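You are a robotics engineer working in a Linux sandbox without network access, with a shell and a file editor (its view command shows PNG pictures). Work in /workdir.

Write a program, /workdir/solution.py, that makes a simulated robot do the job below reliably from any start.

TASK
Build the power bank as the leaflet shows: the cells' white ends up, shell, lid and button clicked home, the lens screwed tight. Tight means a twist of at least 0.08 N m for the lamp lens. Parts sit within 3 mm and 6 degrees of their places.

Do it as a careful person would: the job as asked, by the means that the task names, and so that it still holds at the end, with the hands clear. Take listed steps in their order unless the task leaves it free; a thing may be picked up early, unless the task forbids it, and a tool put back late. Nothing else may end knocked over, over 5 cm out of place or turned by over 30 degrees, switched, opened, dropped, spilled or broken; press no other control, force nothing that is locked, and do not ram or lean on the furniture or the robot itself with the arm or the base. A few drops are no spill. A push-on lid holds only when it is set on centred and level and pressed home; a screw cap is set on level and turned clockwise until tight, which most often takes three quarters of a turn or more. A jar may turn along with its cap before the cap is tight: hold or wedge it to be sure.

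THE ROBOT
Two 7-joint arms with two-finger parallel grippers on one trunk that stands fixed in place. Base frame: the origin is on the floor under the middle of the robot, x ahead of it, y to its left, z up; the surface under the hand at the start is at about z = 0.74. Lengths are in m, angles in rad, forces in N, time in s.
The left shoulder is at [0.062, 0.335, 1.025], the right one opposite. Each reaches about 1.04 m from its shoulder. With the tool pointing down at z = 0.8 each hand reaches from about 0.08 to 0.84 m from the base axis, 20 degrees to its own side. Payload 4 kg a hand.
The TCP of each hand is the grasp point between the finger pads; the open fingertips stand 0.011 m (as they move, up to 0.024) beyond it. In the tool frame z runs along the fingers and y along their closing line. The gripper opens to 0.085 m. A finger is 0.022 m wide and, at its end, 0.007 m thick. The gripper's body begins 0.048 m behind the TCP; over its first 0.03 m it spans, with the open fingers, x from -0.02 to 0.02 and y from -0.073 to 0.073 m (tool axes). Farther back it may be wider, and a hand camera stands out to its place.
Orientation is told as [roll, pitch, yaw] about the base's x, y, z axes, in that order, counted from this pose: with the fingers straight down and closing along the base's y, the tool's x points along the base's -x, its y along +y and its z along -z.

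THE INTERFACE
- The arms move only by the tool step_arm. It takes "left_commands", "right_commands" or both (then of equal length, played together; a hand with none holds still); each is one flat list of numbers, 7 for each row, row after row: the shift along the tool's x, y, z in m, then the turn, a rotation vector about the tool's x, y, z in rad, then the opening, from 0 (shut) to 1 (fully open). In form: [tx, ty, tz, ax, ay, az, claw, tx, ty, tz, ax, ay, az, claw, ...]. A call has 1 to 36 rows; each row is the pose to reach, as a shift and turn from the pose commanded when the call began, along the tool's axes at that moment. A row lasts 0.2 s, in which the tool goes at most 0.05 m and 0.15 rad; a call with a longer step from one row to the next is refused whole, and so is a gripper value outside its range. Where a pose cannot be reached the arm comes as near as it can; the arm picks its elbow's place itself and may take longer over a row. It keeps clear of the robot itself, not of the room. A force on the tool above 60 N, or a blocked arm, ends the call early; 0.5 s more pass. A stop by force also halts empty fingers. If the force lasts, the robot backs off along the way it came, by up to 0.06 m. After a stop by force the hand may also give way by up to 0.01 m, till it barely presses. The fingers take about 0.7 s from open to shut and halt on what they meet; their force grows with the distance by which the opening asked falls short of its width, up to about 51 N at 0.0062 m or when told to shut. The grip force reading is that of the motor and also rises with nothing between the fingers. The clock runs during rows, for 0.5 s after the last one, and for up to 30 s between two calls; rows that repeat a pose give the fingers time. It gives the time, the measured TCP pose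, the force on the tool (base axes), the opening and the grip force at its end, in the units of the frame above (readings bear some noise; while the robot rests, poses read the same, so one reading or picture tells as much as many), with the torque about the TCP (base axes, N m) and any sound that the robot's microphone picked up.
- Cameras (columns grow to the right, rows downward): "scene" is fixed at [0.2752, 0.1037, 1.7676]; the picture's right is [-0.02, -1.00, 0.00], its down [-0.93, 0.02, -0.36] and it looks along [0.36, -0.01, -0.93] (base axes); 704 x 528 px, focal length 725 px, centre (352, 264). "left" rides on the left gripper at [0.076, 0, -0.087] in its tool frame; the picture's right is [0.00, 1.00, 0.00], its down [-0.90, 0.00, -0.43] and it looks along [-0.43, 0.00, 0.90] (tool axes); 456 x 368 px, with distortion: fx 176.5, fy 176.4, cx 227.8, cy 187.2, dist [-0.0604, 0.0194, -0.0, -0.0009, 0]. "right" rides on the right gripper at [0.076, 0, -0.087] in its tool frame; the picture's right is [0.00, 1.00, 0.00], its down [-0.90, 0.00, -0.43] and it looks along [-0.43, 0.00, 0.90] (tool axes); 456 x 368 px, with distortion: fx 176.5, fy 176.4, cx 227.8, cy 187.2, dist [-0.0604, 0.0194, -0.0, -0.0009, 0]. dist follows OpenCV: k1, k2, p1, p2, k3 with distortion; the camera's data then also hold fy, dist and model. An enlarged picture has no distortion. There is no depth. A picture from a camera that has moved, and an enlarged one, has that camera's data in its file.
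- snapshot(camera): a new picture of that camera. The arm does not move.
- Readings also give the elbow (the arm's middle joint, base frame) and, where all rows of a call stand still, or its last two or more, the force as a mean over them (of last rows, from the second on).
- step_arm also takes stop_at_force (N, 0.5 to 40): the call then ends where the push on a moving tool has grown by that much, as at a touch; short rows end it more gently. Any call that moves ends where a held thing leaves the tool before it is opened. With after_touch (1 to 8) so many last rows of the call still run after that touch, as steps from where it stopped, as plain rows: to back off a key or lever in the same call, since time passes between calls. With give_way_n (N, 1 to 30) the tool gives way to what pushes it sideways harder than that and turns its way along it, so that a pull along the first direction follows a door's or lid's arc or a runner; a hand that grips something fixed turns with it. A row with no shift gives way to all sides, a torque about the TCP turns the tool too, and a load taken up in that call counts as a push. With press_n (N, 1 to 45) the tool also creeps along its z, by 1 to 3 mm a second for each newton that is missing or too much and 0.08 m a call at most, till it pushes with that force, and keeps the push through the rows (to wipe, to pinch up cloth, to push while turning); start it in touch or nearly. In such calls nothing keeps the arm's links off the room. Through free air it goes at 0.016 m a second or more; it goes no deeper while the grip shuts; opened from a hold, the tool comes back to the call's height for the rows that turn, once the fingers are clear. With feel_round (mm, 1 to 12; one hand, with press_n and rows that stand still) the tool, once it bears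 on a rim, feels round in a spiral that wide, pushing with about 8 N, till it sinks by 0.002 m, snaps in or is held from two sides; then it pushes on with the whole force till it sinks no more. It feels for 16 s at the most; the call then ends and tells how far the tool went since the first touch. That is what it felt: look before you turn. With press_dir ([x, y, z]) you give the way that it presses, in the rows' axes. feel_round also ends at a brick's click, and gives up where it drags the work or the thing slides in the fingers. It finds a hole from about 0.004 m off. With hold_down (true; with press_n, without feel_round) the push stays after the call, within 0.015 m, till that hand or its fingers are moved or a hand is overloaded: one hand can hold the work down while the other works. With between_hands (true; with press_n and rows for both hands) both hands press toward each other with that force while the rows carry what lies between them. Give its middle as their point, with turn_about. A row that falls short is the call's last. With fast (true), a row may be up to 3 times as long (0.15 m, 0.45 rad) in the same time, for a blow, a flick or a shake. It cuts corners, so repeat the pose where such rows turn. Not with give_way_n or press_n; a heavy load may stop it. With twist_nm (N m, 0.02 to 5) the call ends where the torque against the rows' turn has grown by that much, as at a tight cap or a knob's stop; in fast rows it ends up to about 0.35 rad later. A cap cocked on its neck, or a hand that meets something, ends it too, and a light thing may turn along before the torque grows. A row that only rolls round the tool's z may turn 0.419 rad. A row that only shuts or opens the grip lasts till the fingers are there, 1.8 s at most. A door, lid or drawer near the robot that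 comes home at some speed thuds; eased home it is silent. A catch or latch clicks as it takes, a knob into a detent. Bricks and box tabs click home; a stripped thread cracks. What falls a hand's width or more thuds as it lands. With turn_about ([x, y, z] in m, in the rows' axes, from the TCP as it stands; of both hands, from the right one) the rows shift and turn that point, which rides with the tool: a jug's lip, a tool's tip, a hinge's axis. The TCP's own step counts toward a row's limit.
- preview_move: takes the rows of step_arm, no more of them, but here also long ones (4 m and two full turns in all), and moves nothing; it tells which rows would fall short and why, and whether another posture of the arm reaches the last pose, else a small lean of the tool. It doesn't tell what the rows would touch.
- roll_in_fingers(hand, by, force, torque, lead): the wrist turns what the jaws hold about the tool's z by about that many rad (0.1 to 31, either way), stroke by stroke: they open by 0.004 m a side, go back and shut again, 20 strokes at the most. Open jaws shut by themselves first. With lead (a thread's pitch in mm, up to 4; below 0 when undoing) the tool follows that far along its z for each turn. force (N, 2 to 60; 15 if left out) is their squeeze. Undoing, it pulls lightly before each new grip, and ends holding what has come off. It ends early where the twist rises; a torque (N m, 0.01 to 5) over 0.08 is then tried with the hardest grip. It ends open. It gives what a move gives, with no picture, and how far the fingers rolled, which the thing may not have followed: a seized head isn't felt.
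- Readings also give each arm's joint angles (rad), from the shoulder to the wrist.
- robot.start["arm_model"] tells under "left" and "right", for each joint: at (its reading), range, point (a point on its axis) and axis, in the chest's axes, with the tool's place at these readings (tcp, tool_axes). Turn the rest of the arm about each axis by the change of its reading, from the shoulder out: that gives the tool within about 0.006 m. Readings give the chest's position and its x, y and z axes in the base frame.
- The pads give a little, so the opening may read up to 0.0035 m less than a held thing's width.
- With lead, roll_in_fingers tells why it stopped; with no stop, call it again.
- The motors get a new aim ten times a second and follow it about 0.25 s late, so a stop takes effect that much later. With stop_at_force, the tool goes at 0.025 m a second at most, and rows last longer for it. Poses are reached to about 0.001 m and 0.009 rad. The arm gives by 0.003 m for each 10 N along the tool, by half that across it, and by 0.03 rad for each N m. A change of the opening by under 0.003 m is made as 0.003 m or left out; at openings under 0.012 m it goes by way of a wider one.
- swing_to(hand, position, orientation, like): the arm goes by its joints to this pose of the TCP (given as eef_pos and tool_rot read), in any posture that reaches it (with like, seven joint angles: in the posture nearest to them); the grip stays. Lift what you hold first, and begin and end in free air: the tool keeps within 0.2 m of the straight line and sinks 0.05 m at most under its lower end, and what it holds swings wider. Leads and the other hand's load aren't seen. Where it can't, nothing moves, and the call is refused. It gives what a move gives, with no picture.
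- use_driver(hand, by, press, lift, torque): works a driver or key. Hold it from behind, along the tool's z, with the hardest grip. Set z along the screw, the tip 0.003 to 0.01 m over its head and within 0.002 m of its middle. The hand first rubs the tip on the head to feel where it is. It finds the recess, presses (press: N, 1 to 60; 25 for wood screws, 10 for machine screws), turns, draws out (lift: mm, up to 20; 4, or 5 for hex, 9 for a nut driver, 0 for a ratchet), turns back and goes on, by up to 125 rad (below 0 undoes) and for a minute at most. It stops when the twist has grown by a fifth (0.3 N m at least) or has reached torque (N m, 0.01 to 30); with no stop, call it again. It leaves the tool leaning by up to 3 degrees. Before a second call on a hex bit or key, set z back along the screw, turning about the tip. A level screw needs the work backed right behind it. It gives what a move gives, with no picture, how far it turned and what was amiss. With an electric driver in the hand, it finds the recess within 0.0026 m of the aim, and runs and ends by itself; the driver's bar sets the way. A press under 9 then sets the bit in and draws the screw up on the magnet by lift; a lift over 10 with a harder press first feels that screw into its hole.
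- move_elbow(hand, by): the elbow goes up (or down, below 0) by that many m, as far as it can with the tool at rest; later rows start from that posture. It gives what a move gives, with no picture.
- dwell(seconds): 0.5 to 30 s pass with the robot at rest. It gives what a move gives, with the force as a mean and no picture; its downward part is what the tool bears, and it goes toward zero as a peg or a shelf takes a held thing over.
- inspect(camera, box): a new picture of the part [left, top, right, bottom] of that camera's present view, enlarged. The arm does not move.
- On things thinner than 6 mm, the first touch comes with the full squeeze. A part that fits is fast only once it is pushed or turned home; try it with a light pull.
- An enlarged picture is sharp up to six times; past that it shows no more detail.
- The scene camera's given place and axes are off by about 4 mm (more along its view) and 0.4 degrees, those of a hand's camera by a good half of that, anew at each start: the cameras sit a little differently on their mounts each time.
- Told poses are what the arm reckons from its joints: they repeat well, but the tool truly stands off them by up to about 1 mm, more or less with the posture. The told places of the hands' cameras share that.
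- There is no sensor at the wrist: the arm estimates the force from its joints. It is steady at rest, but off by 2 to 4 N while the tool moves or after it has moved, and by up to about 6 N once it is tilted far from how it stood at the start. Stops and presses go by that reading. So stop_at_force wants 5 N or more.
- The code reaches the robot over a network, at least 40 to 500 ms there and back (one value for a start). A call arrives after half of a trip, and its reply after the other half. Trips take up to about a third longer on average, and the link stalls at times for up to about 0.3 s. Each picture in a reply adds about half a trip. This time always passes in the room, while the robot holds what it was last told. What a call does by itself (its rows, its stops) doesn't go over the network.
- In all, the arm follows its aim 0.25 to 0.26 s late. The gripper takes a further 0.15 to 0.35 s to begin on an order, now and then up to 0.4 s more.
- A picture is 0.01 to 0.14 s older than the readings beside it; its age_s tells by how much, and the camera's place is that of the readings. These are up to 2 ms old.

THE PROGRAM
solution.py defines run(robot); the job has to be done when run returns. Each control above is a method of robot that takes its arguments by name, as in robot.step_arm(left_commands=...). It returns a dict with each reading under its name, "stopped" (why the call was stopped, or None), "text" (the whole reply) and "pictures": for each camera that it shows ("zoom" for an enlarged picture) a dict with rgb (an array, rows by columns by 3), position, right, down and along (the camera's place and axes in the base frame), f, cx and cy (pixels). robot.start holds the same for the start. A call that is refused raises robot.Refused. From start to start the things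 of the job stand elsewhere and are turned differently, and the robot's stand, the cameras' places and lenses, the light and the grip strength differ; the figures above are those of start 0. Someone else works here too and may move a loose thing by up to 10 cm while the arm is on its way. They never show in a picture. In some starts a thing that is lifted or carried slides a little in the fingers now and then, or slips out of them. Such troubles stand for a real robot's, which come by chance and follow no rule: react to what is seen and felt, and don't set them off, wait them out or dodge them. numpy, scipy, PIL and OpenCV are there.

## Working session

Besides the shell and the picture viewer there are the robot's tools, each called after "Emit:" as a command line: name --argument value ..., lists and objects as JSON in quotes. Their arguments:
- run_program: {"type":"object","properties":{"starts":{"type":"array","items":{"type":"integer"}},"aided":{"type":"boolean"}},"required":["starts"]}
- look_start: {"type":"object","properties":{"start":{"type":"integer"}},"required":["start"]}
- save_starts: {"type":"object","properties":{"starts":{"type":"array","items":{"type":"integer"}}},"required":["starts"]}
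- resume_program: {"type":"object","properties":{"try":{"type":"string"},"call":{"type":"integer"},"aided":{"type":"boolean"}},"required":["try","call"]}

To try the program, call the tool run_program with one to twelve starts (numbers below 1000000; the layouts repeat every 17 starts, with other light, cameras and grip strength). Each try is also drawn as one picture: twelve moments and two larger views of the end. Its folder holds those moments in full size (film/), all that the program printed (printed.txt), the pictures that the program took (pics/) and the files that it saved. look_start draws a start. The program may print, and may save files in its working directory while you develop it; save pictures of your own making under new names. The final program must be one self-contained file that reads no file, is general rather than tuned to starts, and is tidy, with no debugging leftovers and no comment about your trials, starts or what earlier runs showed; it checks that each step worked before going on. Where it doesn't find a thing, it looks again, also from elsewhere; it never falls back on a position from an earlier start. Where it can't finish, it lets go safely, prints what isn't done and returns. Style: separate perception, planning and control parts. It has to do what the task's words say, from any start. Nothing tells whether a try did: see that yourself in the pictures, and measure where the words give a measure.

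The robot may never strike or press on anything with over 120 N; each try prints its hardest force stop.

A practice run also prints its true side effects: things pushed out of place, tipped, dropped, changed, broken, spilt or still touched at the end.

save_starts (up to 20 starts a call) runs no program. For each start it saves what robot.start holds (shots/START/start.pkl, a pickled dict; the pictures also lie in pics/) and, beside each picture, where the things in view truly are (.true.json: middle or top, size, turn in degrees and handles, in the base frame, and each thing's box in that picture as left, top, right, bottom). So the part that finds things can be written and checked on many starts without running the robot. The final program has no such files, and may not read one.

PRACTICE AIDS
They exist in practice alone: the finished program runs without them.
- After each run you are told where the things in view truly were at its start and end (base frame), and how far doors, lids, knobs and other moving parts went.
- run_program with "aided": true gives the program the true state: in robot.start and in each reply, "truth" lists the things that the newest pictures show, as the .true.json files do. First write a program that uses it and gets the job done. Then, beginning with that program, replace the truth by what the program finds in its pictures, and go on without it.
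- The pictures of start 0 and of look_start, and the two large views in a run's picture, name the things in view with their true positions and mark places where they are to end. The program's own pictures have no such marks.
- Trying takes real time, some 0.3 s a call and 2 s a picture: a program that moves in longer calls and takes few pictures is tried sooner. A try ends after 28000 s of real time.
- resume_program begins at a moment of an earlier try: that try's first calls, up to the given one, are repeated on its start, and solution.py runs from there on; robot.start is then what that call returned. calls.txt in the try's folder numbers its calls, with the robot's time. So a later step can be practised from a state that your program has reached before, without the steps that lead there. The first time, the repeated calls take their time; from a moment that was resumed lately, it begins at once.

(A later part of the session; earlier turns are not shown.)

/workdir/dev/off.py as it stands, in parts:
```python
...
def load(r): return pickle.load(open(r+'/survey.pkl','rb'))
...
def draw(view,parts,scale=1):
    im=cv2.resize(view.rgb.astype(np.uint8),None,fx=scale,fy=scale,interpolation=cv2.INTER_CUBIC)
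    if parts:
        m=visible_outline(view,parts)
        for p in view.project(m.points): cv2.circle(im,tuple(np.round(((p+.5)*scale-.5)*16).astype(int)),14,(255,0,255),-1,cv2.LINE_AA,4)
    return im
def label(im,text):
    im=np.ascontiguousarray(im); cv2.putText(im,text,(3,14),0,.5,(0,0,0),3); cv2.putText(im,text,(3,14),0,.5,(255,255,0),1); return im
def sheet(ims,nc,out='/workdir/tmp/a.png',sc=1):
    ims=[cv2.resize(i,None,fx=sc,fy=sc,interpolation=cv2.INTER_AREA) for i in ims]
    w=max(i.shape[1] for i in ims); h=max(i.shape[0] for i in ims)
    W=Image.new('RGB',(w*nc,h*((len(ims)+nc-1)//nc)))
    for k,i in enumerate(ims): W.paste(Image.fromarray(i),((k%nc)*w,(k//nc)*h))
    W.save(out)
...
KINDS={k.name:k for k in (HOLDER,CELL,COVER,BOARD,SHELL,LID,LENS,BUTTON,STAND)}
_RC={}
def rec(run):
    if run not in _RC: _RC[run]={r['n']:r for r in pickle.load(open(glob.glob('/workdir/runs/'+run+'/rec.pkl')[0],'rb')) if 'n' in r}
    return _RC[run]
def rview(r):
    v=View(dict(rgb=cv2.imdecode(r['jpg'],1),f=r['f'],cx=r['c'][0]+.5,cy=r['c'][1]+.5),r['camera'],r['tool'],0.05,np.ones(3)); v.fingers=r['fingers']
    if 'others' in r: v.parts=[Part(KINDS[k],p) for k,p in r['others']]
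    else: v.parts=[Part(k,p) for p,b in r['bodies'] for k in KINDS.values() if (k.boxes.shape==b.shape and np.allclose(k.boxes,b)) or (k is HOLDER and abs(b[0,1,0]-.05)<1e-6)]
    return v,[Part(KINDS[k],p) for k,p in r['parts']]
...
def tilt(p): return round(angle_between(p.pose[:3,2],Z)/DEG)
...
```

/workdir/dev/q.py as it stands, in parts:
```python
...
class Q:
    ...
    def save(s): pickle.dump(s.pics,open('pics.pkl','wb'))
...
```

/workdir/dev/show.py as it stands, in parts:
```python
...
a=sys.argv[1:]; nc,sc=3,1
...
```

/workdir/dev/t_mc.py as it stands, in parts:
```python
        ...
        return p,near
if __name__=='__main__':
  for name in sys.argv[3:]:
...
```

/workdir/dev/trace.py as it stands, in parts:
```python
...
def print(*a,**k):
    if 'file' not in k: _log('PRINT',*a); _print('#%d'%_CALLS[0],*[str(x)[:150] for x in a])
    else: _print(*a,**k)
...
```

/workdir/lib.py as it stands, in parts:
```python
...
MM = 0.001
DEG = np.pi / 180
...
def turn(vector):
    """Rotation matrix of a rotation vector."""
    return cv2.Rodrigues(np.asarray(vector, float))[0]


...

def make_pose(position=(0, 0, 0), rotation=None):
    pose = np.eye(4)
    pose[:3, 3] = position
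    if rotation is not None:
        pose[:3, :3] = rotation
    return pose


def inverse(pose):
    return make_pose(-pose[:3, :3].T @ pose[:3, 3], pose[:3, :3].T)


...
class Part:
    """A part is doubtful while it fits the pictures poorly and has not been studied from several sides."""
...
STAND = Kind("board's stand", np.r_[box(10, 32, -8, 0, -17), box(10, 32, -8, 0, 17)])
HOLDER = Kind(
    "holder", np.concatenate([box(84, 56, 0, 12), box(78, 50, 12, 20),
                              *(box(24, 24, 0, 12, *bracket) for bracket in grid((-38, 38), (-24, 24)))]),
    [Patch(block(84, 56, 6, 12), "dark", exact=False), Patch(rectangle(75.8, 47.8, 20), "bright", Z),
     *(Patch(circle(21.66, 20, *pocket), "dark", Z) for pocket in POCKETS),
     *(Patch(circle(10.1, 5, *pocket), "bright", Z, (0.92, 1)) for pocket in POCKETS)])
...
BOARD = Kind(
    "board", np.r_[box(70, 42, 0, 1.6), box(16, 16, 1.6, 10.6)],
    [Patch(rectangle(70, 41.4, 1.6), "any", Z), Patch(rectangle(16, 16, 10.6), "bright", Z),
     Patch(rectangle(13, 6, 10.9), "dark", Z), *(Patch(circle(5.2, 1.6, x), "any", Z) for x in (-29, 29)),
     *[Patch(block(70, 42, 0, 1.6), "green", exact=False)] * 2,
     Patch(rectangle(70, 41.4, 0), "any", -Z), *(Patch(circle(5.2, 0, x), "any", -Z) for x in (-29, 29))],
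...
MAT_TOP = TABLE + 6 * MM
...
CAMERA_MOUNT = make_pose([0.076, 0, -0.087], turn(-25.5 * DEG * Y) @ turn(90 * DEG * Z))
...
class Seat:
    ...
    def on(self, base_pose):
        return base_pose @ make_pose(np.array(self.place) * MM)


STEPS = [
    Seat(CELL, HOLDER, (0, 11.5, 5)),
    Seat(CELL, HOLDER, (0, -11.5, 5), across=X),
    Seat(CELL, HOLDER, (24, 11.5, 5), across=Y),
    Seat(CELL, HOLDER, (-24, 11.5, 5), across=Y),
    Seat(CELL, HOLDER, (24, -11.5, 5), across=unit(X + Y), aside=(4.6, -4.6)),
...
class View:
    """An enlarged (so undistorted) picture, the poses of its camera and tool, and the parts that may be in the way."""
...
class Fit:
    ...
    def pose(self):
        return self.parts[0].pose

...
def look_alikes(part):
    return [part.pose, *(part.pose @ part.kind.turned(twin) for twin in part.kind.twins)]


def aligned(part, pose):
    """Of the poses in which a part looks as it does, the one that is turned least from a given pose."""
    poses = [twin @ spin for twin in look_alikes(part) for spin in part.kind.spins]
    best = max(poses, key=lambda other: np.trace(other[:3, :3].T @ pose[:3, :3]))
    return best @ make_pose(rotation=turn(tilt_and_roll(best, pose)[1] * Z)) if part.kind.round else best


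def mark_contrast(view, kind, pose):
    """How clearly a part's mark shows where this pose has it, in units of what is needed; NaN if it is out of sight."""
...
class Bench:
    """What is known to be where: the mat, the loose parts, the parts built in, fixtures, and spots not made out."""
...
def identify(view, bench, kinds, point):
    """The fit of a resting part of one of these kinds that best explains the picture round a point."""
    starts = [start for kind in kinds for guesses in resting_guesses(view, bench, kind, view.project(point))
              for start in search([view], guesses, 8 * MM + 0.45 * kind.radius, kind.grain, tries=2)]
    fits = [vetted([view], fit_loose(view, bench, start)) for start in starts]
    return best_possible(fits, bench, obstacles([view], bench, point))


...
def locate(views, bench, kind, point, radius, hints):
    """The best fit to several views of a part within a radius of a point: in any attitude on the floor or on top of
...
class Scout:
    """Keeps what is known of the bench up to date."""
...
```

View /workdir/tmp/a.png

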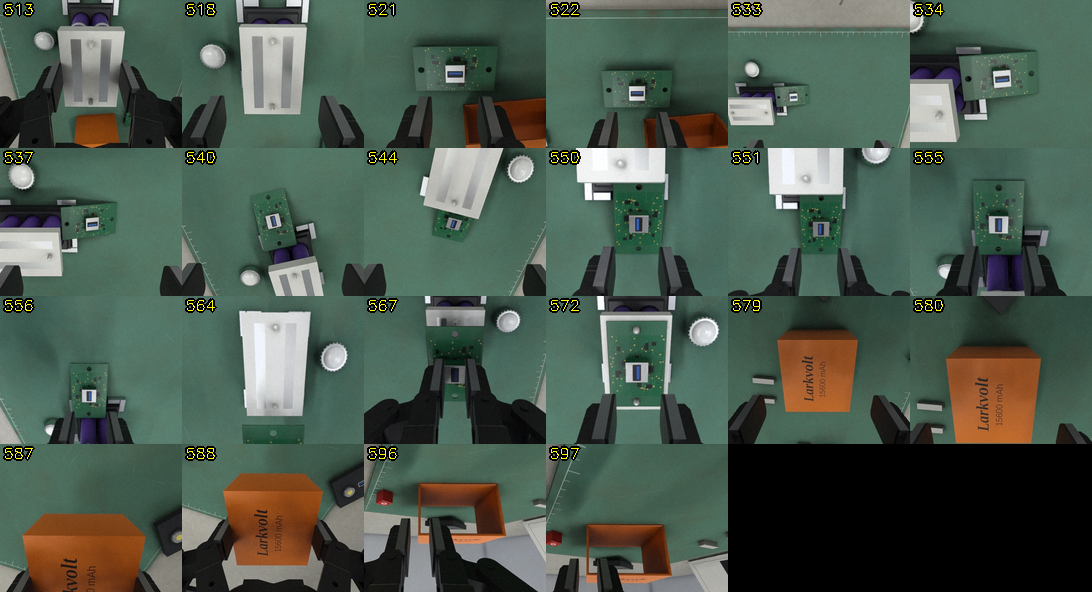

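```bash
cd /workdir && cat > tmp/usb.py <<'E'
import sys,numpy as np,cv2,json
from PIL import Image
run=sys.argv[1]; ns=sys.argv[2:]
out=[]
for n in ns:
    p=f'/workdir/runs/{run}/pics/{n}_zoom.png'
    im=np.array(Image.open(p).convert('RGB')); f=cv2.GaussianBlur(im.astype('f4'),(0,0),1.5)
    b=f[...,2]-np.maximum(f[...,0]*1.4,f[...,1])
    y,x=np.unravel_index(b.argmax(),b.shape)
    pad=np.pad(im,((40,40),(40,40),(0,0)))
    c=cv2.resize(pad[y:y+80,x:x+80],(240,240),interpolation=cv2.INTER_CUBIC)
    cv2.putText(c,n,(3,14),0,.5,(255,255,0),1); out.append(c)
    j=json.load(open(p[:-4]+'.json')); print(n,np.round(j['position'],3),np.round(j['right'],2),np.round(j['down'],2))
while len(out)%5: out.append(out[0]*0)
Image.fromarray(np.vstack([np.hstack(out[i:i+5]) for i in range(0,len(out),5)])).save('/workdir/tmp/a.png')
E
python3 tmp/usb.py 036_start138 521 534 537 540 544 550 555 567 572; cat dev/trace.py; cat dev/t_loc.py; cat dev/show.py
```

```text
521 [ 0.76  -0.23   0.925] [-0.01 -1.    0.  ] [-0.9   0.01  0.43]
534 [0.486 0.051 1.066] [ 0.  1. -0.] [ 0.9  -0.    0.43]
537 [ 0.495 -0.001  0.982] [ 0.  1. -0.] [ 0.9  -0.    0.44]
540 [0.606 0.084 0.982] [ 0.97 -0.26  0.  ] [-0.23 -0.87  0.42]
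544 [ 0.608 -0.086  0.982] [-0.97 -0.26  0.  ] [-0.23  0.87  0.43]
550 [ 0.586 -0.023  0.942] [-1.    0.01  0.  ] [0.01 0.99 0.13]
555 [0.586 0.121 0.895] [ 1.   -0.01 -0.  ] [-0.   -0.73  0.68]
567 [ 0.594 -0.146  0.961] [-1. -0. -0.] [-0.    0.9   0.43]
572 [ 0.593 -0.147  0.987] [-1.    0.01  0.  ] [0.01 0.9  0.43]
# ---- dev tracing hooks
import pickle as _pk, time as _time, os as _os, sys as _sys, traceback as _tb
np.set_printoptions(suppress=True,precision=1,linewidth=200,legacy='1.25')
_LOG=open('trace.txt','w'); _N=[0]; _T=[0.0]; _TRUTH={}; _CALLS=[0]; _REC=[]; _ELB=[9.]; _MAT=[0.]
def _log(*a): print('%4d %5.0f'%(_CALLS[0],_T[0]),*a,file=_LOG,flush=True)
_print=print
def print(*a,**k):
    if 'file' not in k: _log('PRINT',*a); _print('#%d'%_CALLS[0],*[str(x)[:150] for x in a])
    else: _print(*a,**k)
class _Spy:
    def __init__(s,r): s.r=r; s.start=r.start; s.Refused=r.Refused
    def __getattr__(s,n):
        f=getattr(s.r,n)
        def g(**k):
            r=f(**k); _CALLS[0]+=1; _T[0]=r.get('time',_T[0]); s.last=r
            if 'truth' in r: _TRUTH['now']=r['truth']
            t=r.get('text','')
            if r.get('stopped') or 'heard' in t: _log('    reply',n,(r.get('stopped') or '')[:170],[l for l in t.split('\n') if 'heard' in l])
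            if 'press_n' in k:
                sd='left' if 'left_commands' in k else 'right'; _log('  press',k['press_n'],np.array(r[sd+'_eef_pos'])*1e3,'F',np.array(r[sd+'_force']),'w%.1f'%(r[sd+'_width']*1e3))
            if 'right_elbow' in r: _REC.append(dict(call=_CALLS[0],**{x:r[x] for x in r if x.startswith(('left_','right_'))})); _ELB[0]=min(_ELB[0],r['right_elbow'][1])
            if n=='dwell': _log('    dwell')
            if n=='roll_in_fingers': _log('    rolled',r.get('fingers rolled'),r.get('strokes'),r.get('left_eef_pos'),r.get('right_eef_pos'))
            return r
        return g
def _save(view,parts,tag,**extra):
    _N[0]+=1
    _REC.append(dict(n=_N[0],tag=tag,jpg=cv2.imencode('.png',view.rgb.astype(np.uint8))[1],f=view.focal,c=view.centre,camera=view.camera,tool=view.tool,fingers=view.fingers,parts=[(p.kind.name,p.pose) for p in parts],others=[(p.kind.name,p.pose) for p in view.parts],truth=_TRUTH.get('now'),**extra))
    return '<%d>'%_N[0]
def _err(p):
    ts=[t for t in _TRUTH.get('now') or [] if p.kind.name in t['name'] and (p.kind is not CELL or 'lith' in t['name'])]
    if not ts: return ''
    t=min(ts,key=lambda t:np.linalg.norm(p.middle-t['centre'])); return 'err%s tilt %s'%((p.middle-t['centre'])*1e3,t['tilt'])
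def _d(p): return '%s %s t%.0f'%(p.kind.name,p.middle*1e3,angle_between(p.pose[:3,2],Z)/DEG)
_U=np.r_[[MM]*3,[DEG]*3]
_identify=identify
def identify(view,bench,kinds,point):
    f=_identify(view,bench,kinds,point)
    if not f.parts: _log("  identify",_save(view,[],"identify",kinds=[k.name for k in kinds],point=point,mat=bench.mat),"none"); return f
    p=f.parts[0]
    _log('  identify',_save(view,[p],'identify',kinds=[k.name for k in kinds],point=point,mat=bench.mat),_d(p),'s%.2f'%f.support,_err(p) if f.support>.4 else len(kinds)); return f
_locate=locate
def locate(views,bench,kind,point,radius,hints):
    t0=_time.process_time(); f=_locate(views,bench,kind,point,radius,hints)
    _log('  LOCATE',kind.name,*[_save(v,f.parts,'locate',kind=kind.name,point=point,mat=bench.mat,hints=[h.pose for h in hints],call0=_CALLS[0],radius=radius) for v in views],*([_d(f.parts[0]),'s%.2f e%.0f'%(f.support,f.extent),_err(f.parts[0])] if f.parts else []),'%.0fs'%(_time.process_time()-t0)); return f
_masks=colour_masks
def colour_masks(view,bench):
    _log('  sweep',_save(view,bench.things(),'sweep',mat=bench.mat)); return _masks(view,bench)
_fit_held=fit_held
def fit_held(view,guess):
    f=_fit_held(view,guess); T=inverse(view.tool); a=T@guess.pose; b=T@aligned(f.parts[0],guess.pose)
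    _log('  held',_save(view,f.parts,'held',guess=guess.pose),guess.kind.name,'s%.2f'%f.support,(apply(b,guess.kind.middle)-apply(a,guess.kind.middle))*1e3,turn_vector(b[:3,:3]@a[:3,:3].T)/DEG,_err(f.parts[0])); return f
_cb=Scout.check_built
def check_built(self,part):
    global polish
    keep=polish; got=[]
    def spy(views,*a): got.append(views[0]); return keep(views,*a)
    polish=spy
    try: f=_cb(self,part)
    finally: polish=keep
    _log('  built',_save(got[0],f.parts,'built',guess=part.pose),part.kind.name,'s%.2f e%.0f'%(f.support,f.extent),difference(part.pose,f.pose)/_U,_err(f.parts[0])); return f
Scout.check_built=check_built
def _wrap(cls,name,after):
    f=getattr(cls,name)
    def g(self,*a,**k):
        t0=_time.process_time(); r=f(self,*a,**k); m=after(self,r,_time.process_time()-t0,*a,**k)
        if m: _log(*m)
        return r
    setattr(cls,name,g)
_tl=lambda T:round(angle_between(T[:3,2],-Z)/DEG)
_wrap(Planner,'next_leg',lambda s,l,dt,parts,seat:('LEG',_d(l.part),l.side,'w%.0f'%(l.grip.width*1e3),'%d>%d'%(_tl(l.tool),_tl(l.goal@l.grip.tool)),l.ending,apply(l.goal,l.part.kind.middle)*1e3 if l.ending!='seating' else '','c%.1f %.1fs'%(l.cost,dt)) if l else('NO LEG',))
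_wrap(Arm,'feel_to',lambda s,r,dt,goal,**k:('  feel',r,s.side[0],'left',(s.pose[:3,3]-goal[:3,3])*1e3,'F',np.array(s.link.robot.last[s.side+'_force']),'w%.1f'%(s.width*1e3),'q',s.joints))
_wrap(Builder,'take',lambda s,r,dt,leg:('  took w%.1f'%(s.robot.arm.width*1e3),))
_wrap(Builder,'note_built',lambda s,r,dt,seat,*a,**k:('INSTALLED',seat.kind.name))
_wrap(Scout,'examine',lambda s,r,dt,p:('  examined',_d(p),p.told_apart))
_wrap(Scout,'check',lambda s,r,dt,p:('  checked',_d(p),_err(p),'doubt' if p.doubtful else '','' if r else 'GONE') if p.studied or p.doubtful or not r else None)
_wrap(Robot,'set_up',lambda s,r,dt:_MAT.__setitem__(0,s.bench.mat[1,3]))
_wrap(Arm,'swing',lambda s,r,dt,g:('  swing',s.side,s.joints))
_wrap(Arm,'calibrate',lambda s,r,dt:('cal',difference(CAMERA_MOUNT,s.mount)/_U))
_run=run
def run(robot):
    try: _run(_Spy(robot))
    except Exception: _log(_tb.format_exc()); _print(_tb.format_exc()[-900:])
    finally: _pk.dump(_REC,open('rec.pkl','wb')); _print('calls',_CALLS[0],'sim %.0f cpu %.0f elbow-wall %.2f'%(_T[0],_time.process_time(),_ELB[0]-_MAT[0]+.61))
# replays recorded studies: t_loc.py RUN[:kind[:from-to]] ...
import sys; sys.path.insert(0,'/workdir/dev')
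from off import *
import collections,os
for a in sys.argv[1:]:
    run,kind,rng=(a.split(':')+['',''])[:3]; G=collections.defaultdict(list); lo,hi=map(int,rng.split('-')) if rng else (0,9999)
    for n,r in rec(run).items():
        if r['tag']=='locate' and kind in r['kind'] and lo<=n<=hi: G[r['call0']].append(r)
    for rs in G.values():
        r=rs[0]; K=KINDS[r['kind']]; vs=[rview(x)[0] for x in rs]; t0=time.time(); b,_=world(run,sweep_at(run,r['call0']))
        fixup(vs,b)
        f=locate(vs,b,K,r['point'],r.get('radius',float(os.environ.get('SPREAD',15))*MM+.6*K.radius),[Part(K,h) for h in r['hints']])
        ts=[t['centre'] for x in rs for t in x['truth'] if K.name in t['name']]
        d=min([np.linalg.norm((np.array(t)-r['point'])[:2]) for t in ts],default=9)
        print(run,r['n'],K.name,'true at %.0f'%(d*1e3),*(['s%.2f e%.0f ev%.0f'%(f.support,f.extent,f.evidence),tilt(f.parts[0]),*[np.round(x) for x in terr(f.parts[0],rs[-1]['truth'])]] if f.parts else []),'%.0fs'%(time.time()-t0),flush=True)
import sys; sys.path.insert(0,'/workdir/dev')
from off import *
# show.py [ncols scale] RUN:n,n RUN:n
a=sys.argv[1:]; nc,sc=3,1
if ':' not in a[0]: nc,sc,a=int(a[0]),float(a[1]),a[2:]
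show([(x.split(':')[0],int(n)) for x in a for n in x.split(':')[1].split(',')],nc,sc)
```

View /workdir/tmp/a.png

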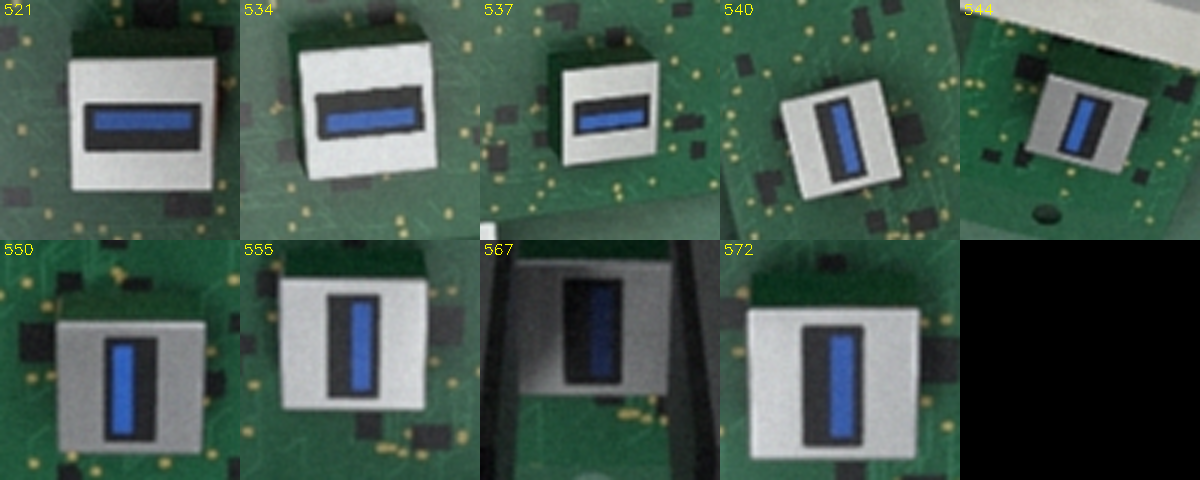

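```bash
cd /workdir
cat dev/off.py; cat src/f_arm.py; cat runs/036_start138/pics/550_zoom.json
```

```text
# offline helpers
import sys,pickle,glob,time; sys.path.insert(0,'/workdir')
from lib import *
import lib
from PIL import Image
np.set_printoptions(suppress=True,precision=2,linewidth=170,legacy='1.25')
RUNS=sorted(glob.glob('/workdir/runs/01[12]_*'),key=lambda r:int(r.split('start')[1]))
def load(r): return pickle.load(open(r+'/survey.pkl','rb'))
def mk(p,mount=CAMERA_MOUNT,gains=(1,1,1)): return View(p['pic'],p['pose']@mount,p['pose'],p['w'],gains)
def draw(view,parts,scale=1):
    im=cv2.resize(view.rgb.astype(np.uint8),None,fx=scale,fy=scale,interpolation=cv2.INTER_CUBIC)
    if parts:
        m=visible_outline(view,parts)
        for p in view.project(m.points): cv2.circle(im,tuple(np.round(((p+.5)*scale-.5)*16).astype(int)),14,(255,0,255),-1,cv2.LINE_AA,4)
    return im
def label(im,text):
    im=np.ascontiguousarray(im); cv2.putText(im,text,(3,14),0,.5,(0,0,0),3); cv2.putText(im,text,(3,14),0,.5,(255,255,0),1); return im
def sheet(ims,nc,out='/workdir/tmp/a.png',sc=1):
    ims=[cv2.resize(i,None,fx=sc,fy=sc,interpolation=cv2.INTER_AREA) for i in ims]
    w=max(i.shape[1] for i in ims); h=max(i.shape[0] for i in ims)
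    W=Image.new('RGB',(w*nc,h*((len(ims)+nc-1)//nc)))
    for k,i in enumerate(ims): W.paste(Image.fromarray(i),((k%nc)*w,(k//nc)*h))
    W.save(out)
U6=np.r_[[MM]*3,[DEG]*3]
KINDS={k.name:k for k in (HOLDER,CELL,COVER,BOARD,SHELL,LID,LENS,BUTTON,STAND)}
_RC={}
def rec(run):
    if run not in _RC: _RC[run]={r['n']:r for r in pickle.load(open(glob.glob('/workdir/runs/'+run+'/rec.pkl')[0],'rb')) if 'n' in r}
    return _RC[run]
def rview(r):
    v=View(dict(rgb=cv2.imdecode(r['jpg'],1),f=r['f'],cx=r['c'][0]+.5,cy=r['c'][1]+.5),r['camera'],r['tool'],0.05,np.ones(3)); v.fingers=r['fingers']
    if 'others' in r: v.parts=[Part(KINDS[k],p) for k,p in r['others']]
    else: v.parts=[Part(k,p) for p,b in r['bodies'] for k in KINDS.values() if (k.boxes.shape==b.shape and np.allclose(k.boxes,b)) or (k is HOLDER and abs(b[0,1,0]-.05)<1e-6)]
    return v,[Part(KINDS[k],p) for k,p in r['parts']]
def show(items,nc=3,sc=1,out='/workdir/tmp/a.png'):
    ims=[]
    for run,n in items:
        r=rec(run)[n]; v,p=rview(r); ims.append(label(draw(v,[q for q in p if q.kind.patches],1),'%s %d %s'%(run,n,r['tag'])))
    sheet(ims,nc,out,sc)
def terr(p,truth):
    ts=[t for t in truth or [] if p.kind.name in t['name'] and (p.kind is not CELL or 'lith' in t['name'])]
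    if not ts: return np.full(3,np.nan),np.nan
    t=min(ts,key=lambda t:np.linalg.norm(p.middle-t['centre'])); return (p.middle-t['centre'])*1e3,t['tilt']
def tilt(p): return round(angle_between(p.pose[:3,2],Z)/DEG)
def world(run,n,nbuilt=None):
    """Bench and planner as they were at sweep record n."""
    r=rec(run)[n]; assert r['tag']=='sweep'; b=Bench(r['mat'])
    for k,p in r['parts']:
        part=Part(KINDS[k],p,True)
        if part.kind is STAND: b.fixtures.append(part)
        elif part.kind is HOLDER or b.built: b.built.append(part)
        else: b.loose.append(part)
    s=pickle.load(open('/workdir/shots/%d/start.pkl'%(int(run.split('start')[1])%17),'rb'))
    chest=make_pose(s["chest position"],np.transpose(s["chest axes"]))
    return b,Planner(b,{sd:Kinematics(s['arm_model'][sd],chest) for sd in Planner.SIDES})
def sweep_at(run,call):
    import re
    ls=[l.split() for l in open(glob.glob('/workdir/runs/'+run+'/trace.txt')[0]) if ' sweep <' in l]
    return int([l for l in ls if int(l[0])<=call][-1][-1].strip('<>'))
def fixup(vs,b):
    """share the views' known parts, and tell the bench which are loose"""
    ps=vs[0].parts; hs=[p for p in ps if p.kind is HOLDER]
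    for v in vs: v.parts=ps
    b.loose=[p for p in ps if p.kind not in (HOLDER,STAND) and not (hs and np.linalg.norm((p.middle-hs[0].middle)[:2])<.035)]
# ======================================================================================== control

class Link:
    """Makes the calls to the robot, and notes when something is heard to snap home in any of them."""

    def __init__(self, robot):
        self.robot, self.start, self.snapped = robot, robot.start, False

    def call(self, control, **arguments):
        try:
            reply = getattr(self.robot, control)(**arguments)
        except self.robot.Refused as refusal:
            raise Trouble(f"{control} was refused: {refusal}") from None
        self.snapped |= "snap" in reply["text"].partition("heard:")[2].partition("\n")[0]
        return reply


class Arm:
    """One arm with its gripper and camera."""

    ROW_TIME, ROW_SHIFT, ROW_TURN, CALL_TURN, TOUCH = 0.2, 0.042, 0.14, 2.6, 9.0

    def __init__(self, link, side):
        self.link, self.side = link, side
        chest = make_pose(link.start["chest position"], np.transpose(link.start["chest axes"]))
        self.kinematics = Kinematics(link.start["arm_model"][side], chest)
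        self.lens = link.start["pictures"][side]
        self.mount, self.gains, self.reading_error = CAMERA_MOUNT, np.ones(3), np.zeros(3)
        self.opening = FULL_OPENING
        self._note(link.start)

    def _note(self, reply):
        rotation = Rotation.from_euler("xyz", reply[self.side + "_tool_rot"]).as_matrix() @ TOOL_DOWN
        self.pose = make_pose(reply[self.side + "_eef_pos"] + self.reading_error, rotation)
        self.joints, self.width = np.array(reply[self.side + "_joint angles"]), reply[self.side + "_width"]
        return reply

    def play(self, poses, **guards):
        """Runs the tool through the poses, one a row; returns why it stopped early, if it did."""
        poses, stopped = list(poses), None
        while poses and not stopped:
            step = difference(self.pose, poses[0])
            if np.linalg.norm(step[:3]) > 0.0499 or np.linalg.norm(step[3:]) > 0.1499:
                return "the arm fell short of its path"
            rows = []
            while poses and len(rows) < 36 and np.linalg.norm(difference(self.pose, poses[0])[3:]) < self.CALL_TURN:
                rows += [[*difference(self.pose, poses.pop(0)), self.opening / FULL_OPENING]]
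            reply = self.link.call("step_arm", **{self.side + "_commands": np.ravel(rows).tolist()}, **guards)
            stopped = self._note(reply)["stopped"]
        return stopped

    def line(self, start, goal, pace=1.0, roll=None):
        """Poses, a row apart and easing in and out, on the straight way to a goal."""
        tilt, short_roll = tilt_and_roll(start, goal)
        roll = short_roll if roll is None else roll
        shift_rows, tilt_rows = distance(start, goal) / self.ROW_SHIFT, np.linalg.norm(tilt) / self.ROW_TURN
        rows = np.hypot(tilt_rows, max(shift_rows, abs(roll) / self.ROW_TURN))
        speeds = np.r_[0.5, np.ones(int(rows / pace)), 0.5]
        return between(start, goal, np.cumsum(speeds) / speeds.sum(), roll)

    def move(self, goal, pace=1.0, **guards):
        return self.play([*self.line(self.pose, goal, pace), goal, goal], **guards)

    def set_opening(self, opening):
        self.opening = float(np.clip(opening, 0, FULL_OPENING))
        return self.play([self.pose] * 2)

    def feel_to(self, goal, near, speed=0.012):
        """Moves slowly to a goal or until the tool touches something; tells whether it came that near to the goal.

        The force reading is rough, so a touch farther off counts only once it is felt twice at the same place.
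        """
        for _ in range(4):
            start = self.pose
            stopped = self.move(goal, speed * self.ROW_TIME / self.ROW_SHIFT, stop_at_force=self.TOUCH) or ""
            if distance(self.pose, goal) < near or distance(self.pose, start) < MM or "force" not in stopped:
                break
        return distance(self.pose, goal) < near

    def press_until_click(self):
        """Presses along the fingers, harder and harder, and eases off again; tells whether something snapped home.

        The force reading may be a few newtons high, so a last push goes a little past the hardest press.
        """
        for force in (15, 25, 32, 39, 45):
            if not self.link.snapped:
                self.play([self.pose] * 8, press_n=force)
        if not self.link.snapped:
            self.play(self.pose @ make_pose(depth * MM * Z) for depth in (2, 4, 5, 5, 5, 5, 2, 0))
        self.play([self.pose] * 8, press_n=8)
        return self.link.snapped

    def screw(self, angle, torque, pitch):
        """Turns what is between the fingers by up to an angle; returns how far, and why it stopped sooner if it did."""
        turned, way, stopped = 0.0, float(np.sign(angle)), None
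        while turned < abs(angle) - 0.1 and not stopped:
            reply = self._note(self.link.call("roll_in_fingers", hand=self.side, by=angle - way * turned, force=15,
                                              torque=torque, lead=way * pitch / MM))
            turned, stopped = turned + max(abs(reply["fingers rolled"]), 0.1), reply["stopped"]
        return turned, stopped or ""

    def swing(self, goal):
        """Goes by the joints into the elbow-up posture at a goal."""
        angles = Rotation.from_matrix(goal[:3, :3] @ TOOL_DOWN).as_euler("xyz")
        self._note(self.link.call("swing_to", hand=self.side, position=goal[:3, 3].tolist(),
                                  orientation=angles.tolist(), like=self.kinematics.joints(goal).tolist()))

    def wound_up(self):
        """Whether the joints have drifted far from the elbow-up posture."""
        return np.abs(self.joints - self.kinematics.joints(self.pose)).max() > 1.3

    def look(self, points):
        """An enlarged picture that takes in the points. Its camera's pose tells the tool's better than readings do."""
        local = apply(inverse(self.pose @ self.mount), points)
        flat = local[:, :2] / np.maximum(local[:, 2:], 0.3 * np.linalg.norm(local, axis=1, keepdims=True))
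        squared = (flat ** 2).sum(1, keepdims=True).clip(0, 3)
        k1, k2 = self.lens["dist"][:2]
        pixels = self.lens["f"] * flat * (1 + k1 * squared + k2 * squared ** 2) + [self.lens["cx"], self.lens["cy"]]
        full = np.array(self.lens["rgb"].shape[1::-1])
        pixels = pixels.clip(0, full)
        size = full * np.clip((np.ptp(pixels, axis=0) / full).max(), 1 / 6, 1)
        corner = np.clip((pixels.min(0) + pixels.max(0) - size) / 2, 0, full - size)
        window = np.r_[corner, corner + size].round().astype(int).tolist()
        picture = self.link.call("inspect", camera=self.side, box=window)["pictures"]["zoom"]
        axes = Rotation.from_matrix(np.transpose([picture["right"], picture["down"], picture["along"]])).as_matrix()
        tool = make_pose(picture["position"], axes) @ inverse(CAMERA_MOUNT)
        self.reading_error = self.reading_error + tool[:3, 3] - self.pose[:3, 3]
        self.pose = tool
        return View(picture, tool @ self.mount, tool, self.width, self.gains)

    def look_at(self, point, radius):
        return self.look(point + radius * circle(2 / MM, 0, count=8) @ (self.pose @ self.mount)[:3, :3].T)

    def look_wide(self):
        return self.look(apply(self.pose @ self.mount, rectangle(6, 6, 1)))

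    def calibrate(self):
        """Finds how the camera sits on the gripper."""
        for opening in (0.059, 0.045, 0.07):
            self.set_opening(opening)
            tip, side = fingertip(opening), opening / 2 + 0.016
            pads = box_corners([0.011, -side, tip - 0.045], [0.011, side, tip + 0.006])
            mount = calibrate(self.look(apply(self.pose, pads)), self.width)
            if mount is not None:
                self.mount = mount
                return
        raise Trouble(f"the {self.side} camera does not show its fingers")
{"position": [0.5855, -0.0227, 0.9419], "right": [-1.0, 0.0098, 0.0037], "down": [0.0103, 0.9911, 0.1326], "along": [-0.0024, 0.1326, -0.9911], "f": 546.0, "cx": 225.4, "cy": 191.5, "age_s": 0.031}
```

```bash
cd /workdir && cat > dev/t_138.py <<'E'
import sys,json; sys.path.insert(0,'/workdir/dev')
from off import *
def pv(run,n,w=.085):
    p=f'/workdir/runs/{run}/pics/{n}_zoom.png'; j=json.load(open(p[:-4]+'.json')); j['rgb']=np.array(Image.open(p).convert('RGB'))
    cam=make_pose(j['position'],Rotation.from_matrix(np.transpose([j['right'],j['down'],j['along']])).as_matrix())
    return View(j,cam,cam@inverse(CAMERA_MOUNT),w,np.ones(3))
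if __name__=='__main__':
    run='036_start138'
    b=Bench(make_pose([.61,-.07,MAT_TOP],turn(-90*DEG*Z)))
    H=make_pose([.595,-.07,MAT_TOP],turn(-90*DEG*Z)); b.built=[Part(HOLDER,H)]+[Part(s.kind,s.on(H)) for s in STEPS[:7]]
    b.fixtures=[Part(STAND,make_pose([.685,-.23,.754],turn(-90*DEG*Z)))]
    vs={n:pv(run,n,w) for n,w in [(534,.0),(537,.085),(540,.085),(544,.085),(550,.028),(555,.028)]}
    for v in vs.values(): v.parts=list(b.built)
    ims=[]
    f=identify(vs[534],b,[BOARD],np.array([.587,-.003,.76])); p=f.parts[0]
    def rep(tag,views,p,s):
        print(tag,p.middle*1e3,'tilt',tilt(p),'s%.2f'%s,'y',p.pose[:3,1],np.array([[mark_contrast(v,BOARD,q) for v in views] for q in look_alikes(p)]).tolist())
        ims.extend(label(draw(v,[p]),tag) for v in views)
    rep('id',[vs[534]],p,f.support)
    V=[vs[537],vs[540],vs[544]]
    f=locate(V,b,BOARD,p.middle,15*MM+.6*BOARD.radius,[p]); p=f.parts[0]; rep('loc',V,p,f.support)
    for n in (550,555):
        rep(str(n),[vs[n]],p,0)
    sheet(ims,3,sc=.85)
E
python3 dev/t_138.py
```

```text
id [582.28  -0.87 761.69] tilt 17 s0.81 y [ 1.   -0.01 -0.02] [[3.7993662357330322], [-2.137476682662964]]
loc [584.77  -1.4  757.8 ] tilt 17 s0.68 y [ 1.   -0.01  0.04] [[4.087746620178223, 2.648773431777954, 5.056227207183838], [-2.4853968620300293, -2.243218421936035, -2.108607053756714]]
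550 [584.77  -1.4  757.8 ] tilt 17 s0.00 y [ 1.   -0.01  0.04] [[-2.901972532272339], [2.881963014602661]]
555 [584.77  -1.4  757.8 ] tilt 17 s0.00 y [ 1.   -0.01  0.04] [[0.7119081616401672], [-0.3544871211051941]]
```

View /workdir/tmp/a.png

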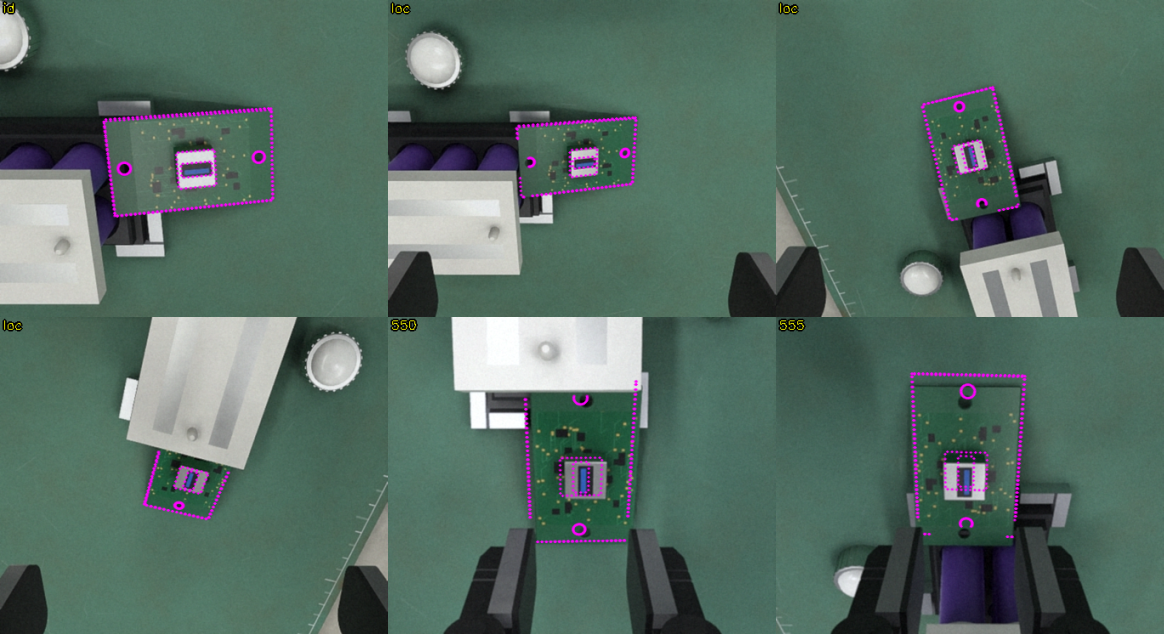

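```bash
cd /workdir
ls -d runs/0{26,27,29,30,34,35}_* | wc -l; cat > dev/t_mark.py <<'E'
import sys; sys.path.insert(0,'/workdir/dev')
from off import *
import off,os,collections
out=collections.defaultdict(list)
for d in sorted(glob.glob('/workdir/runs/02[679]_*')+glob.glob('/workdir/runs/030_*')):
    run=os.path.basename(d)
    if not os.path.exists(d+'/rec.pkl'): continue
    for n,r in rec(run).items():
        if r['tag'] in('held','built') and r['parts'] and KINDS[r['parts'][0][0]].mark is not None:
            v,ps=rview(r); p=ps[0]; p=Part(p.kind,aligned(p,r['guess']))
            c=[mark_contrast(v,p.kind,q) for q in look_alikes(p)]
            out[r['tag'],p.kind.name].append((c[0],np.nanmax(c[1:]) if np.isfinite(c[1:]).any() else np.nan,run,n))
    off._RC.clear()
for k,v in out.items():
    a=np.array([x[:2] for x in v])
    print(k,len(v),'own nan %d'%np.isnan(a[:,0]).sum(),np.nanpercentile(a[:,0],[0,5,50,100]) if np.isfinite(a[:,0]).any() else '','| other nan %d'%np.isnan(a[:,1]).sum(),np.nanpercentile(a[:,1],[0,50,95,100]) if np.isfinite(a[:,1]).any() else '',[(x[2],x[3],round(x[0],1),round(x[1],1)) for x in v if x[1]>1 and not x[0]>x[1]][:6])
E
time python3 dev/t_mark.py
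```

```text
50
('held', 'cell') 330 own nan 18 [0.12 0.66 1.38 6.05] | other nan 51 [-0.14  0.05  0.8   1.53] []
('built', 'cell') 258 own nan 95 [3.22 3.31 4.47 5.3 ] | other nan 258  []
('held', 'board') 73 own nan 0 [1.16 2.09 3.6  4.86] | other nan 0 [-2.59 -2.13 -1.4  -0.87] []
('built', 'board') 43 own nan 0 [4.43 4.52 7.11 7.54] | other nan 0 [-3.05 -2.89 -2.34 -2.28] []
('held', 'shell') 107 own nan 77 [1.97 2.02 3.85 5.25] | other nan 77 [-6.65 -4.56 -2.2  -2.14] []
('built', 'shell') 43 own nan 43  | other nan 43  []
('held', 'button') 76 own nan 7 [2.27 2.66 3.17 4.9 ] | other nan 7 [0.01 0.04 0.14 0.22] []
('built', 'button') 39 own nan 0 [3.19 3.55 4.36 4.7 ] | other nan 0 [-0.06  0.04  0.09  0.11] []
real	0m17.158s
user	0m14.409s
sys	0m1.683s
```

View /workdir/runs/036_start140/film.png

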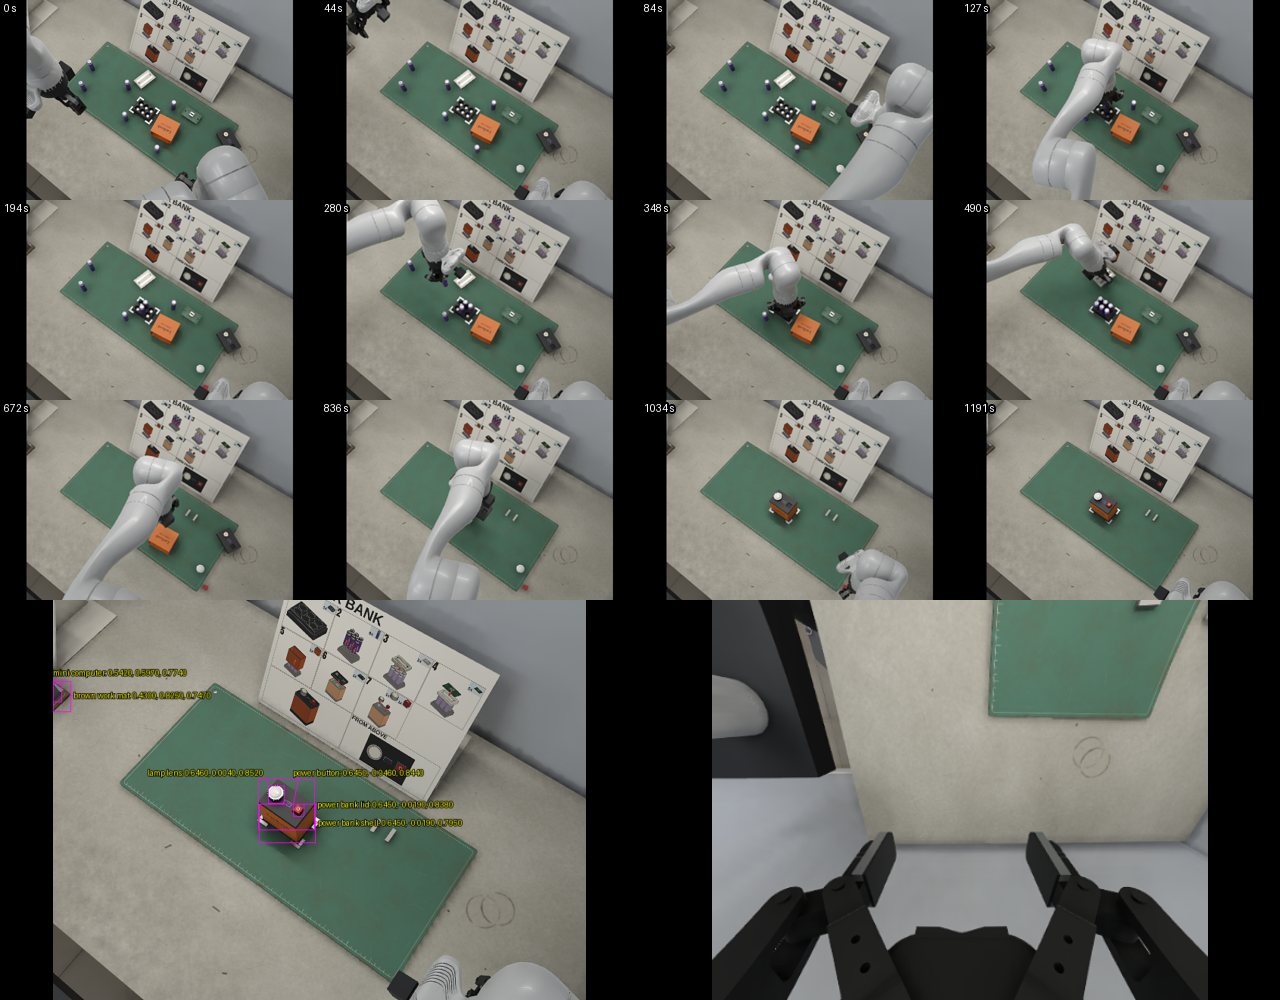

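```bash
cd /workdir && cat src/d_kinematics.py; ls runs/036_start140/; cat runs/036_start140/calls.txt | awk '$2>600 && $2<960' | tr '\n' ';' | sed 's/ s / /g; s/step_arm/S/g; s/inspect/I/g; s/\.[0-9]//g'
```

```text
# ======================================================================================== planning

class Kinematics:
    """One arm's joint angles for tool poses, with the elbow straight above the line from shoulder to wrist."""

    LOWEST = np.array([-2.0, 0.15, -0.1, 0.42, -1.9, 0.3, -2.72])
    HIGHEST = np.array([2.0, 2.0, 0.1, 2.35, 1.9, 1.9, 2.72])

    def __init__(self, model, chest):
        points, axes = np.array(model["point"]), np.array(model["axis"])
        tool = Rotation.from_matrix(np.array(model["tool_axes"]).T).as_matrix()
        for k in reversed(range(7)):
            back = turn(-model["at"][k] * unit(axes[k]))
            tool, axes[k:] = back @ tool, axes[k:] @ back.T
        self.upright_tool = tool
        self.signs = np.sign(axes[:, 1] + axes[:, 2])
        self.shoulder = apply(chest, points[1])
        self.upper, self.fore, self.hand = np.linalg.norm(np.diff([*points[1::2], model["tcp"]], axis=0), axis=1)

    def solve(self, poses):
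        """For an array of poses: joint angles, and whether they are well inside their ranges."""
        poses = np.reshape(poses, (-1, 4, 4))
        reach = poses[:, :3, 3] - self.hand * poses[:, :3, 2] - self.shoulder
        span = np.linalg.norm(reach, axis=1)
        bend = np.arccos(np.clip((span ** 2 - self.upper ** 2 - self.fore ** 2) / (2 * self.upper * self.fore), -1, 1))
        rise = np.arctan2(self.fore * np.sin(bend), self.upper + self.fore * np.cos(bend))
        lean = np.arccos(reach[:, 2] / span) - rise
        heading = np.arctan2(reach[:, 1], reach[:, 0])
        forearm = Rotation.from_euler("ZY", np.c_[heading, lean + bend]).as_matrix()
        wrist = forearm.transpose(0, 2, 1) @ poses[:, :3, :3] @ self.upright_tool.T
        twist, flex = np.arctan2(wrist[:, 1, 2], wrist[:, 0, 2]), np.arccos(np.clip(wrist[:, 2, 2], -1, 1))
        roll = np.arctan2(wrist[:, 2, 1], -wrist[:, 2, 0])
        joints = self.signs * np.c_[heading, lean, 0 * lean, bend, twist, flex, roll]
        return joints, ((joints > self.LOWEST) & (joints < self.HIGHEST)).all(1)

    def joints(self, pose):
        return self.solve(pose)[0][0]

    def strain(self, poses):
        """A cost for each pose that grows toward the ends of the joints' ranges, and is infinite beyond them."""
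        joints, in_range = self.solve(poses)
        room = np.minimum(joints - self.LOWEST, self.HIGHEST - joints)[:, [1, 3, 4, 5, 6]]
        return np.where(in_range, 0.02 * np.abs(joints[:, 6]) + (np.maximum(0.3 - room, 0) ** 2).sum(1) * 5, np.inf)

    def roll_between(self, start, joints, goal):
        """The roll from a pose, held with these joint angles, to a goal, the way round that the wrist has room for."""
        short = tilt_and_roll(start, goal)[1]
        path = np.r_[[joints], self.solve(between(start, goal, np.linspace(0, 1, 30), short))[0]]
        winding = (path * self.signs)[:, [4, 6]].sum(1)
        return short + winding[-1] - np.unwrap(winding)[-1]

    def way(self, start, joints, goal):
        """The stops on the way to a goal, each with the roll that leads to it.

        From one slant to another the tool goes by way of upright: in line with the forearm, the wrist would flip.
        """
        if min(angle_between(a, b) for a, b in itertools.combinations([start[:3, 2], goal[:3, 2], -Z], 2)) < 25 * DEG:
            return [(goal, self.roll_between(start, joints, goal))]
        upright = tool_down((start[:3, 3] + goal[:3, 3]) / 2)
        roll = (joints[6] + self.joints(goal)[6]) / 2 - self.joints(upright)[6]
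        upright = upright @ make_pose(rotation=turn(roll * self.signs[6] * Z))
        return self.way(start, joints, upright) + self.way(upright, self.joints(upright), goal)

    def swung_elbows(self, poses):
        """The elbow's places once it has swung into the plane of shoulder, wrist and tool, as it tends to."""
        reach = poses[:, :3, 3] - self.hand * poses[:, :3, 2] - self.shoulder
        span = np.linalg.norm(reach, axis=1, keepdims=True)
        along = np.minimum((self.upper ** 2 - self.fore ** 2 + span ** 2) / (2 * span), self.upper)
        outward = np.cross(reach, np.cross(reach, poses[:, :3, 2]))
        outward /= np.linalg.norm(outward, axis=1, keepdims=True) + 1e-12
        return self.shoulder + along * reach / span + np.sqrt(self.upper ** 2 - along ** 2) * outward

    def drawn_in(self, pose):
        """The pose, moved level toward the shoulder if it is out of reach."""
        reach = pose[:3, 3] - self.hand * pose[:3, 2] - self.shoulder
        most = np.sqrt(max((self.upper + self.fore - 0.014) ** 2 - reach[2] ** 2, 0))
        return shifted(pose, -unit(reach * [1, 1, 0]) * max(np.linalg.norm(reach[:2]) - most, 0))
calls.txt
film
film.png
pics
printed.txt
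solution.py
255 600 I;256 605 S;257 609 swing_to;258 614 S;259 617 S;260 619 S;261 622 S;262 625 S;263 627 S;264 629 S;265 632 S;266 636 S;267 638 S;268 640 S;269 643 S;270 647 S;271 649 S;272 649 I;273 651 I;274 654 S;275 659 swing_to;276 663 S;277 665 S;278 665 I;279 670 S;280 672 S;281 672 I;282 678 S;283 679 S;284 681 S;285 682 I;286 695 S;287 706 swing_to;288 711 S;289 713 S;290 713 I;291 714 I;292 716 S;293 720 S;294 722 S;295 724 S;296 730 S;297 731 S;298 732 I;299 733 I;300 735 S;301 739 S;302 741 S;303 743 S;304 745 S;305 748 S;306 751 swing_to;307 756 S;308 758 S;309 759 I;310 761 I;311 763 S;312 767 S;313 769 S;314 771 S;315 775 S;316 777 S;317 778 I;318 781 S;319 783 S;320 783 I;321 785 S;322 793 S;323 795 S;324 798 S;325 800 S;326 803 S;327 806 S;328 808 S;329 811 S;330 814 S;331 816 S;332 817 I;333 820 I;334 822 S;335 826 S;336 827 S;337 830 S;338 833 S;339 835 S;340 836 I;341 838 S;342 840 S;343 841 I;344 843 S;345 846 S;346 849 S;347 851 S;348 852 I;349 854 S;350 856 S;351 858 S;352 861 S;353 863 S;354 866 S;355 869 S;356 871 S;357 873 S;358 878 S;359 880 S;360 881 I;361 882 I;362 885 S;363 889 S;364 891 S;365 893 S;366 896 S;367 898 S;368 899 I;369 901 S;370 903 S;371 904 I;372 906 S;373 909 S;374 911 S;375 913 S;
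```

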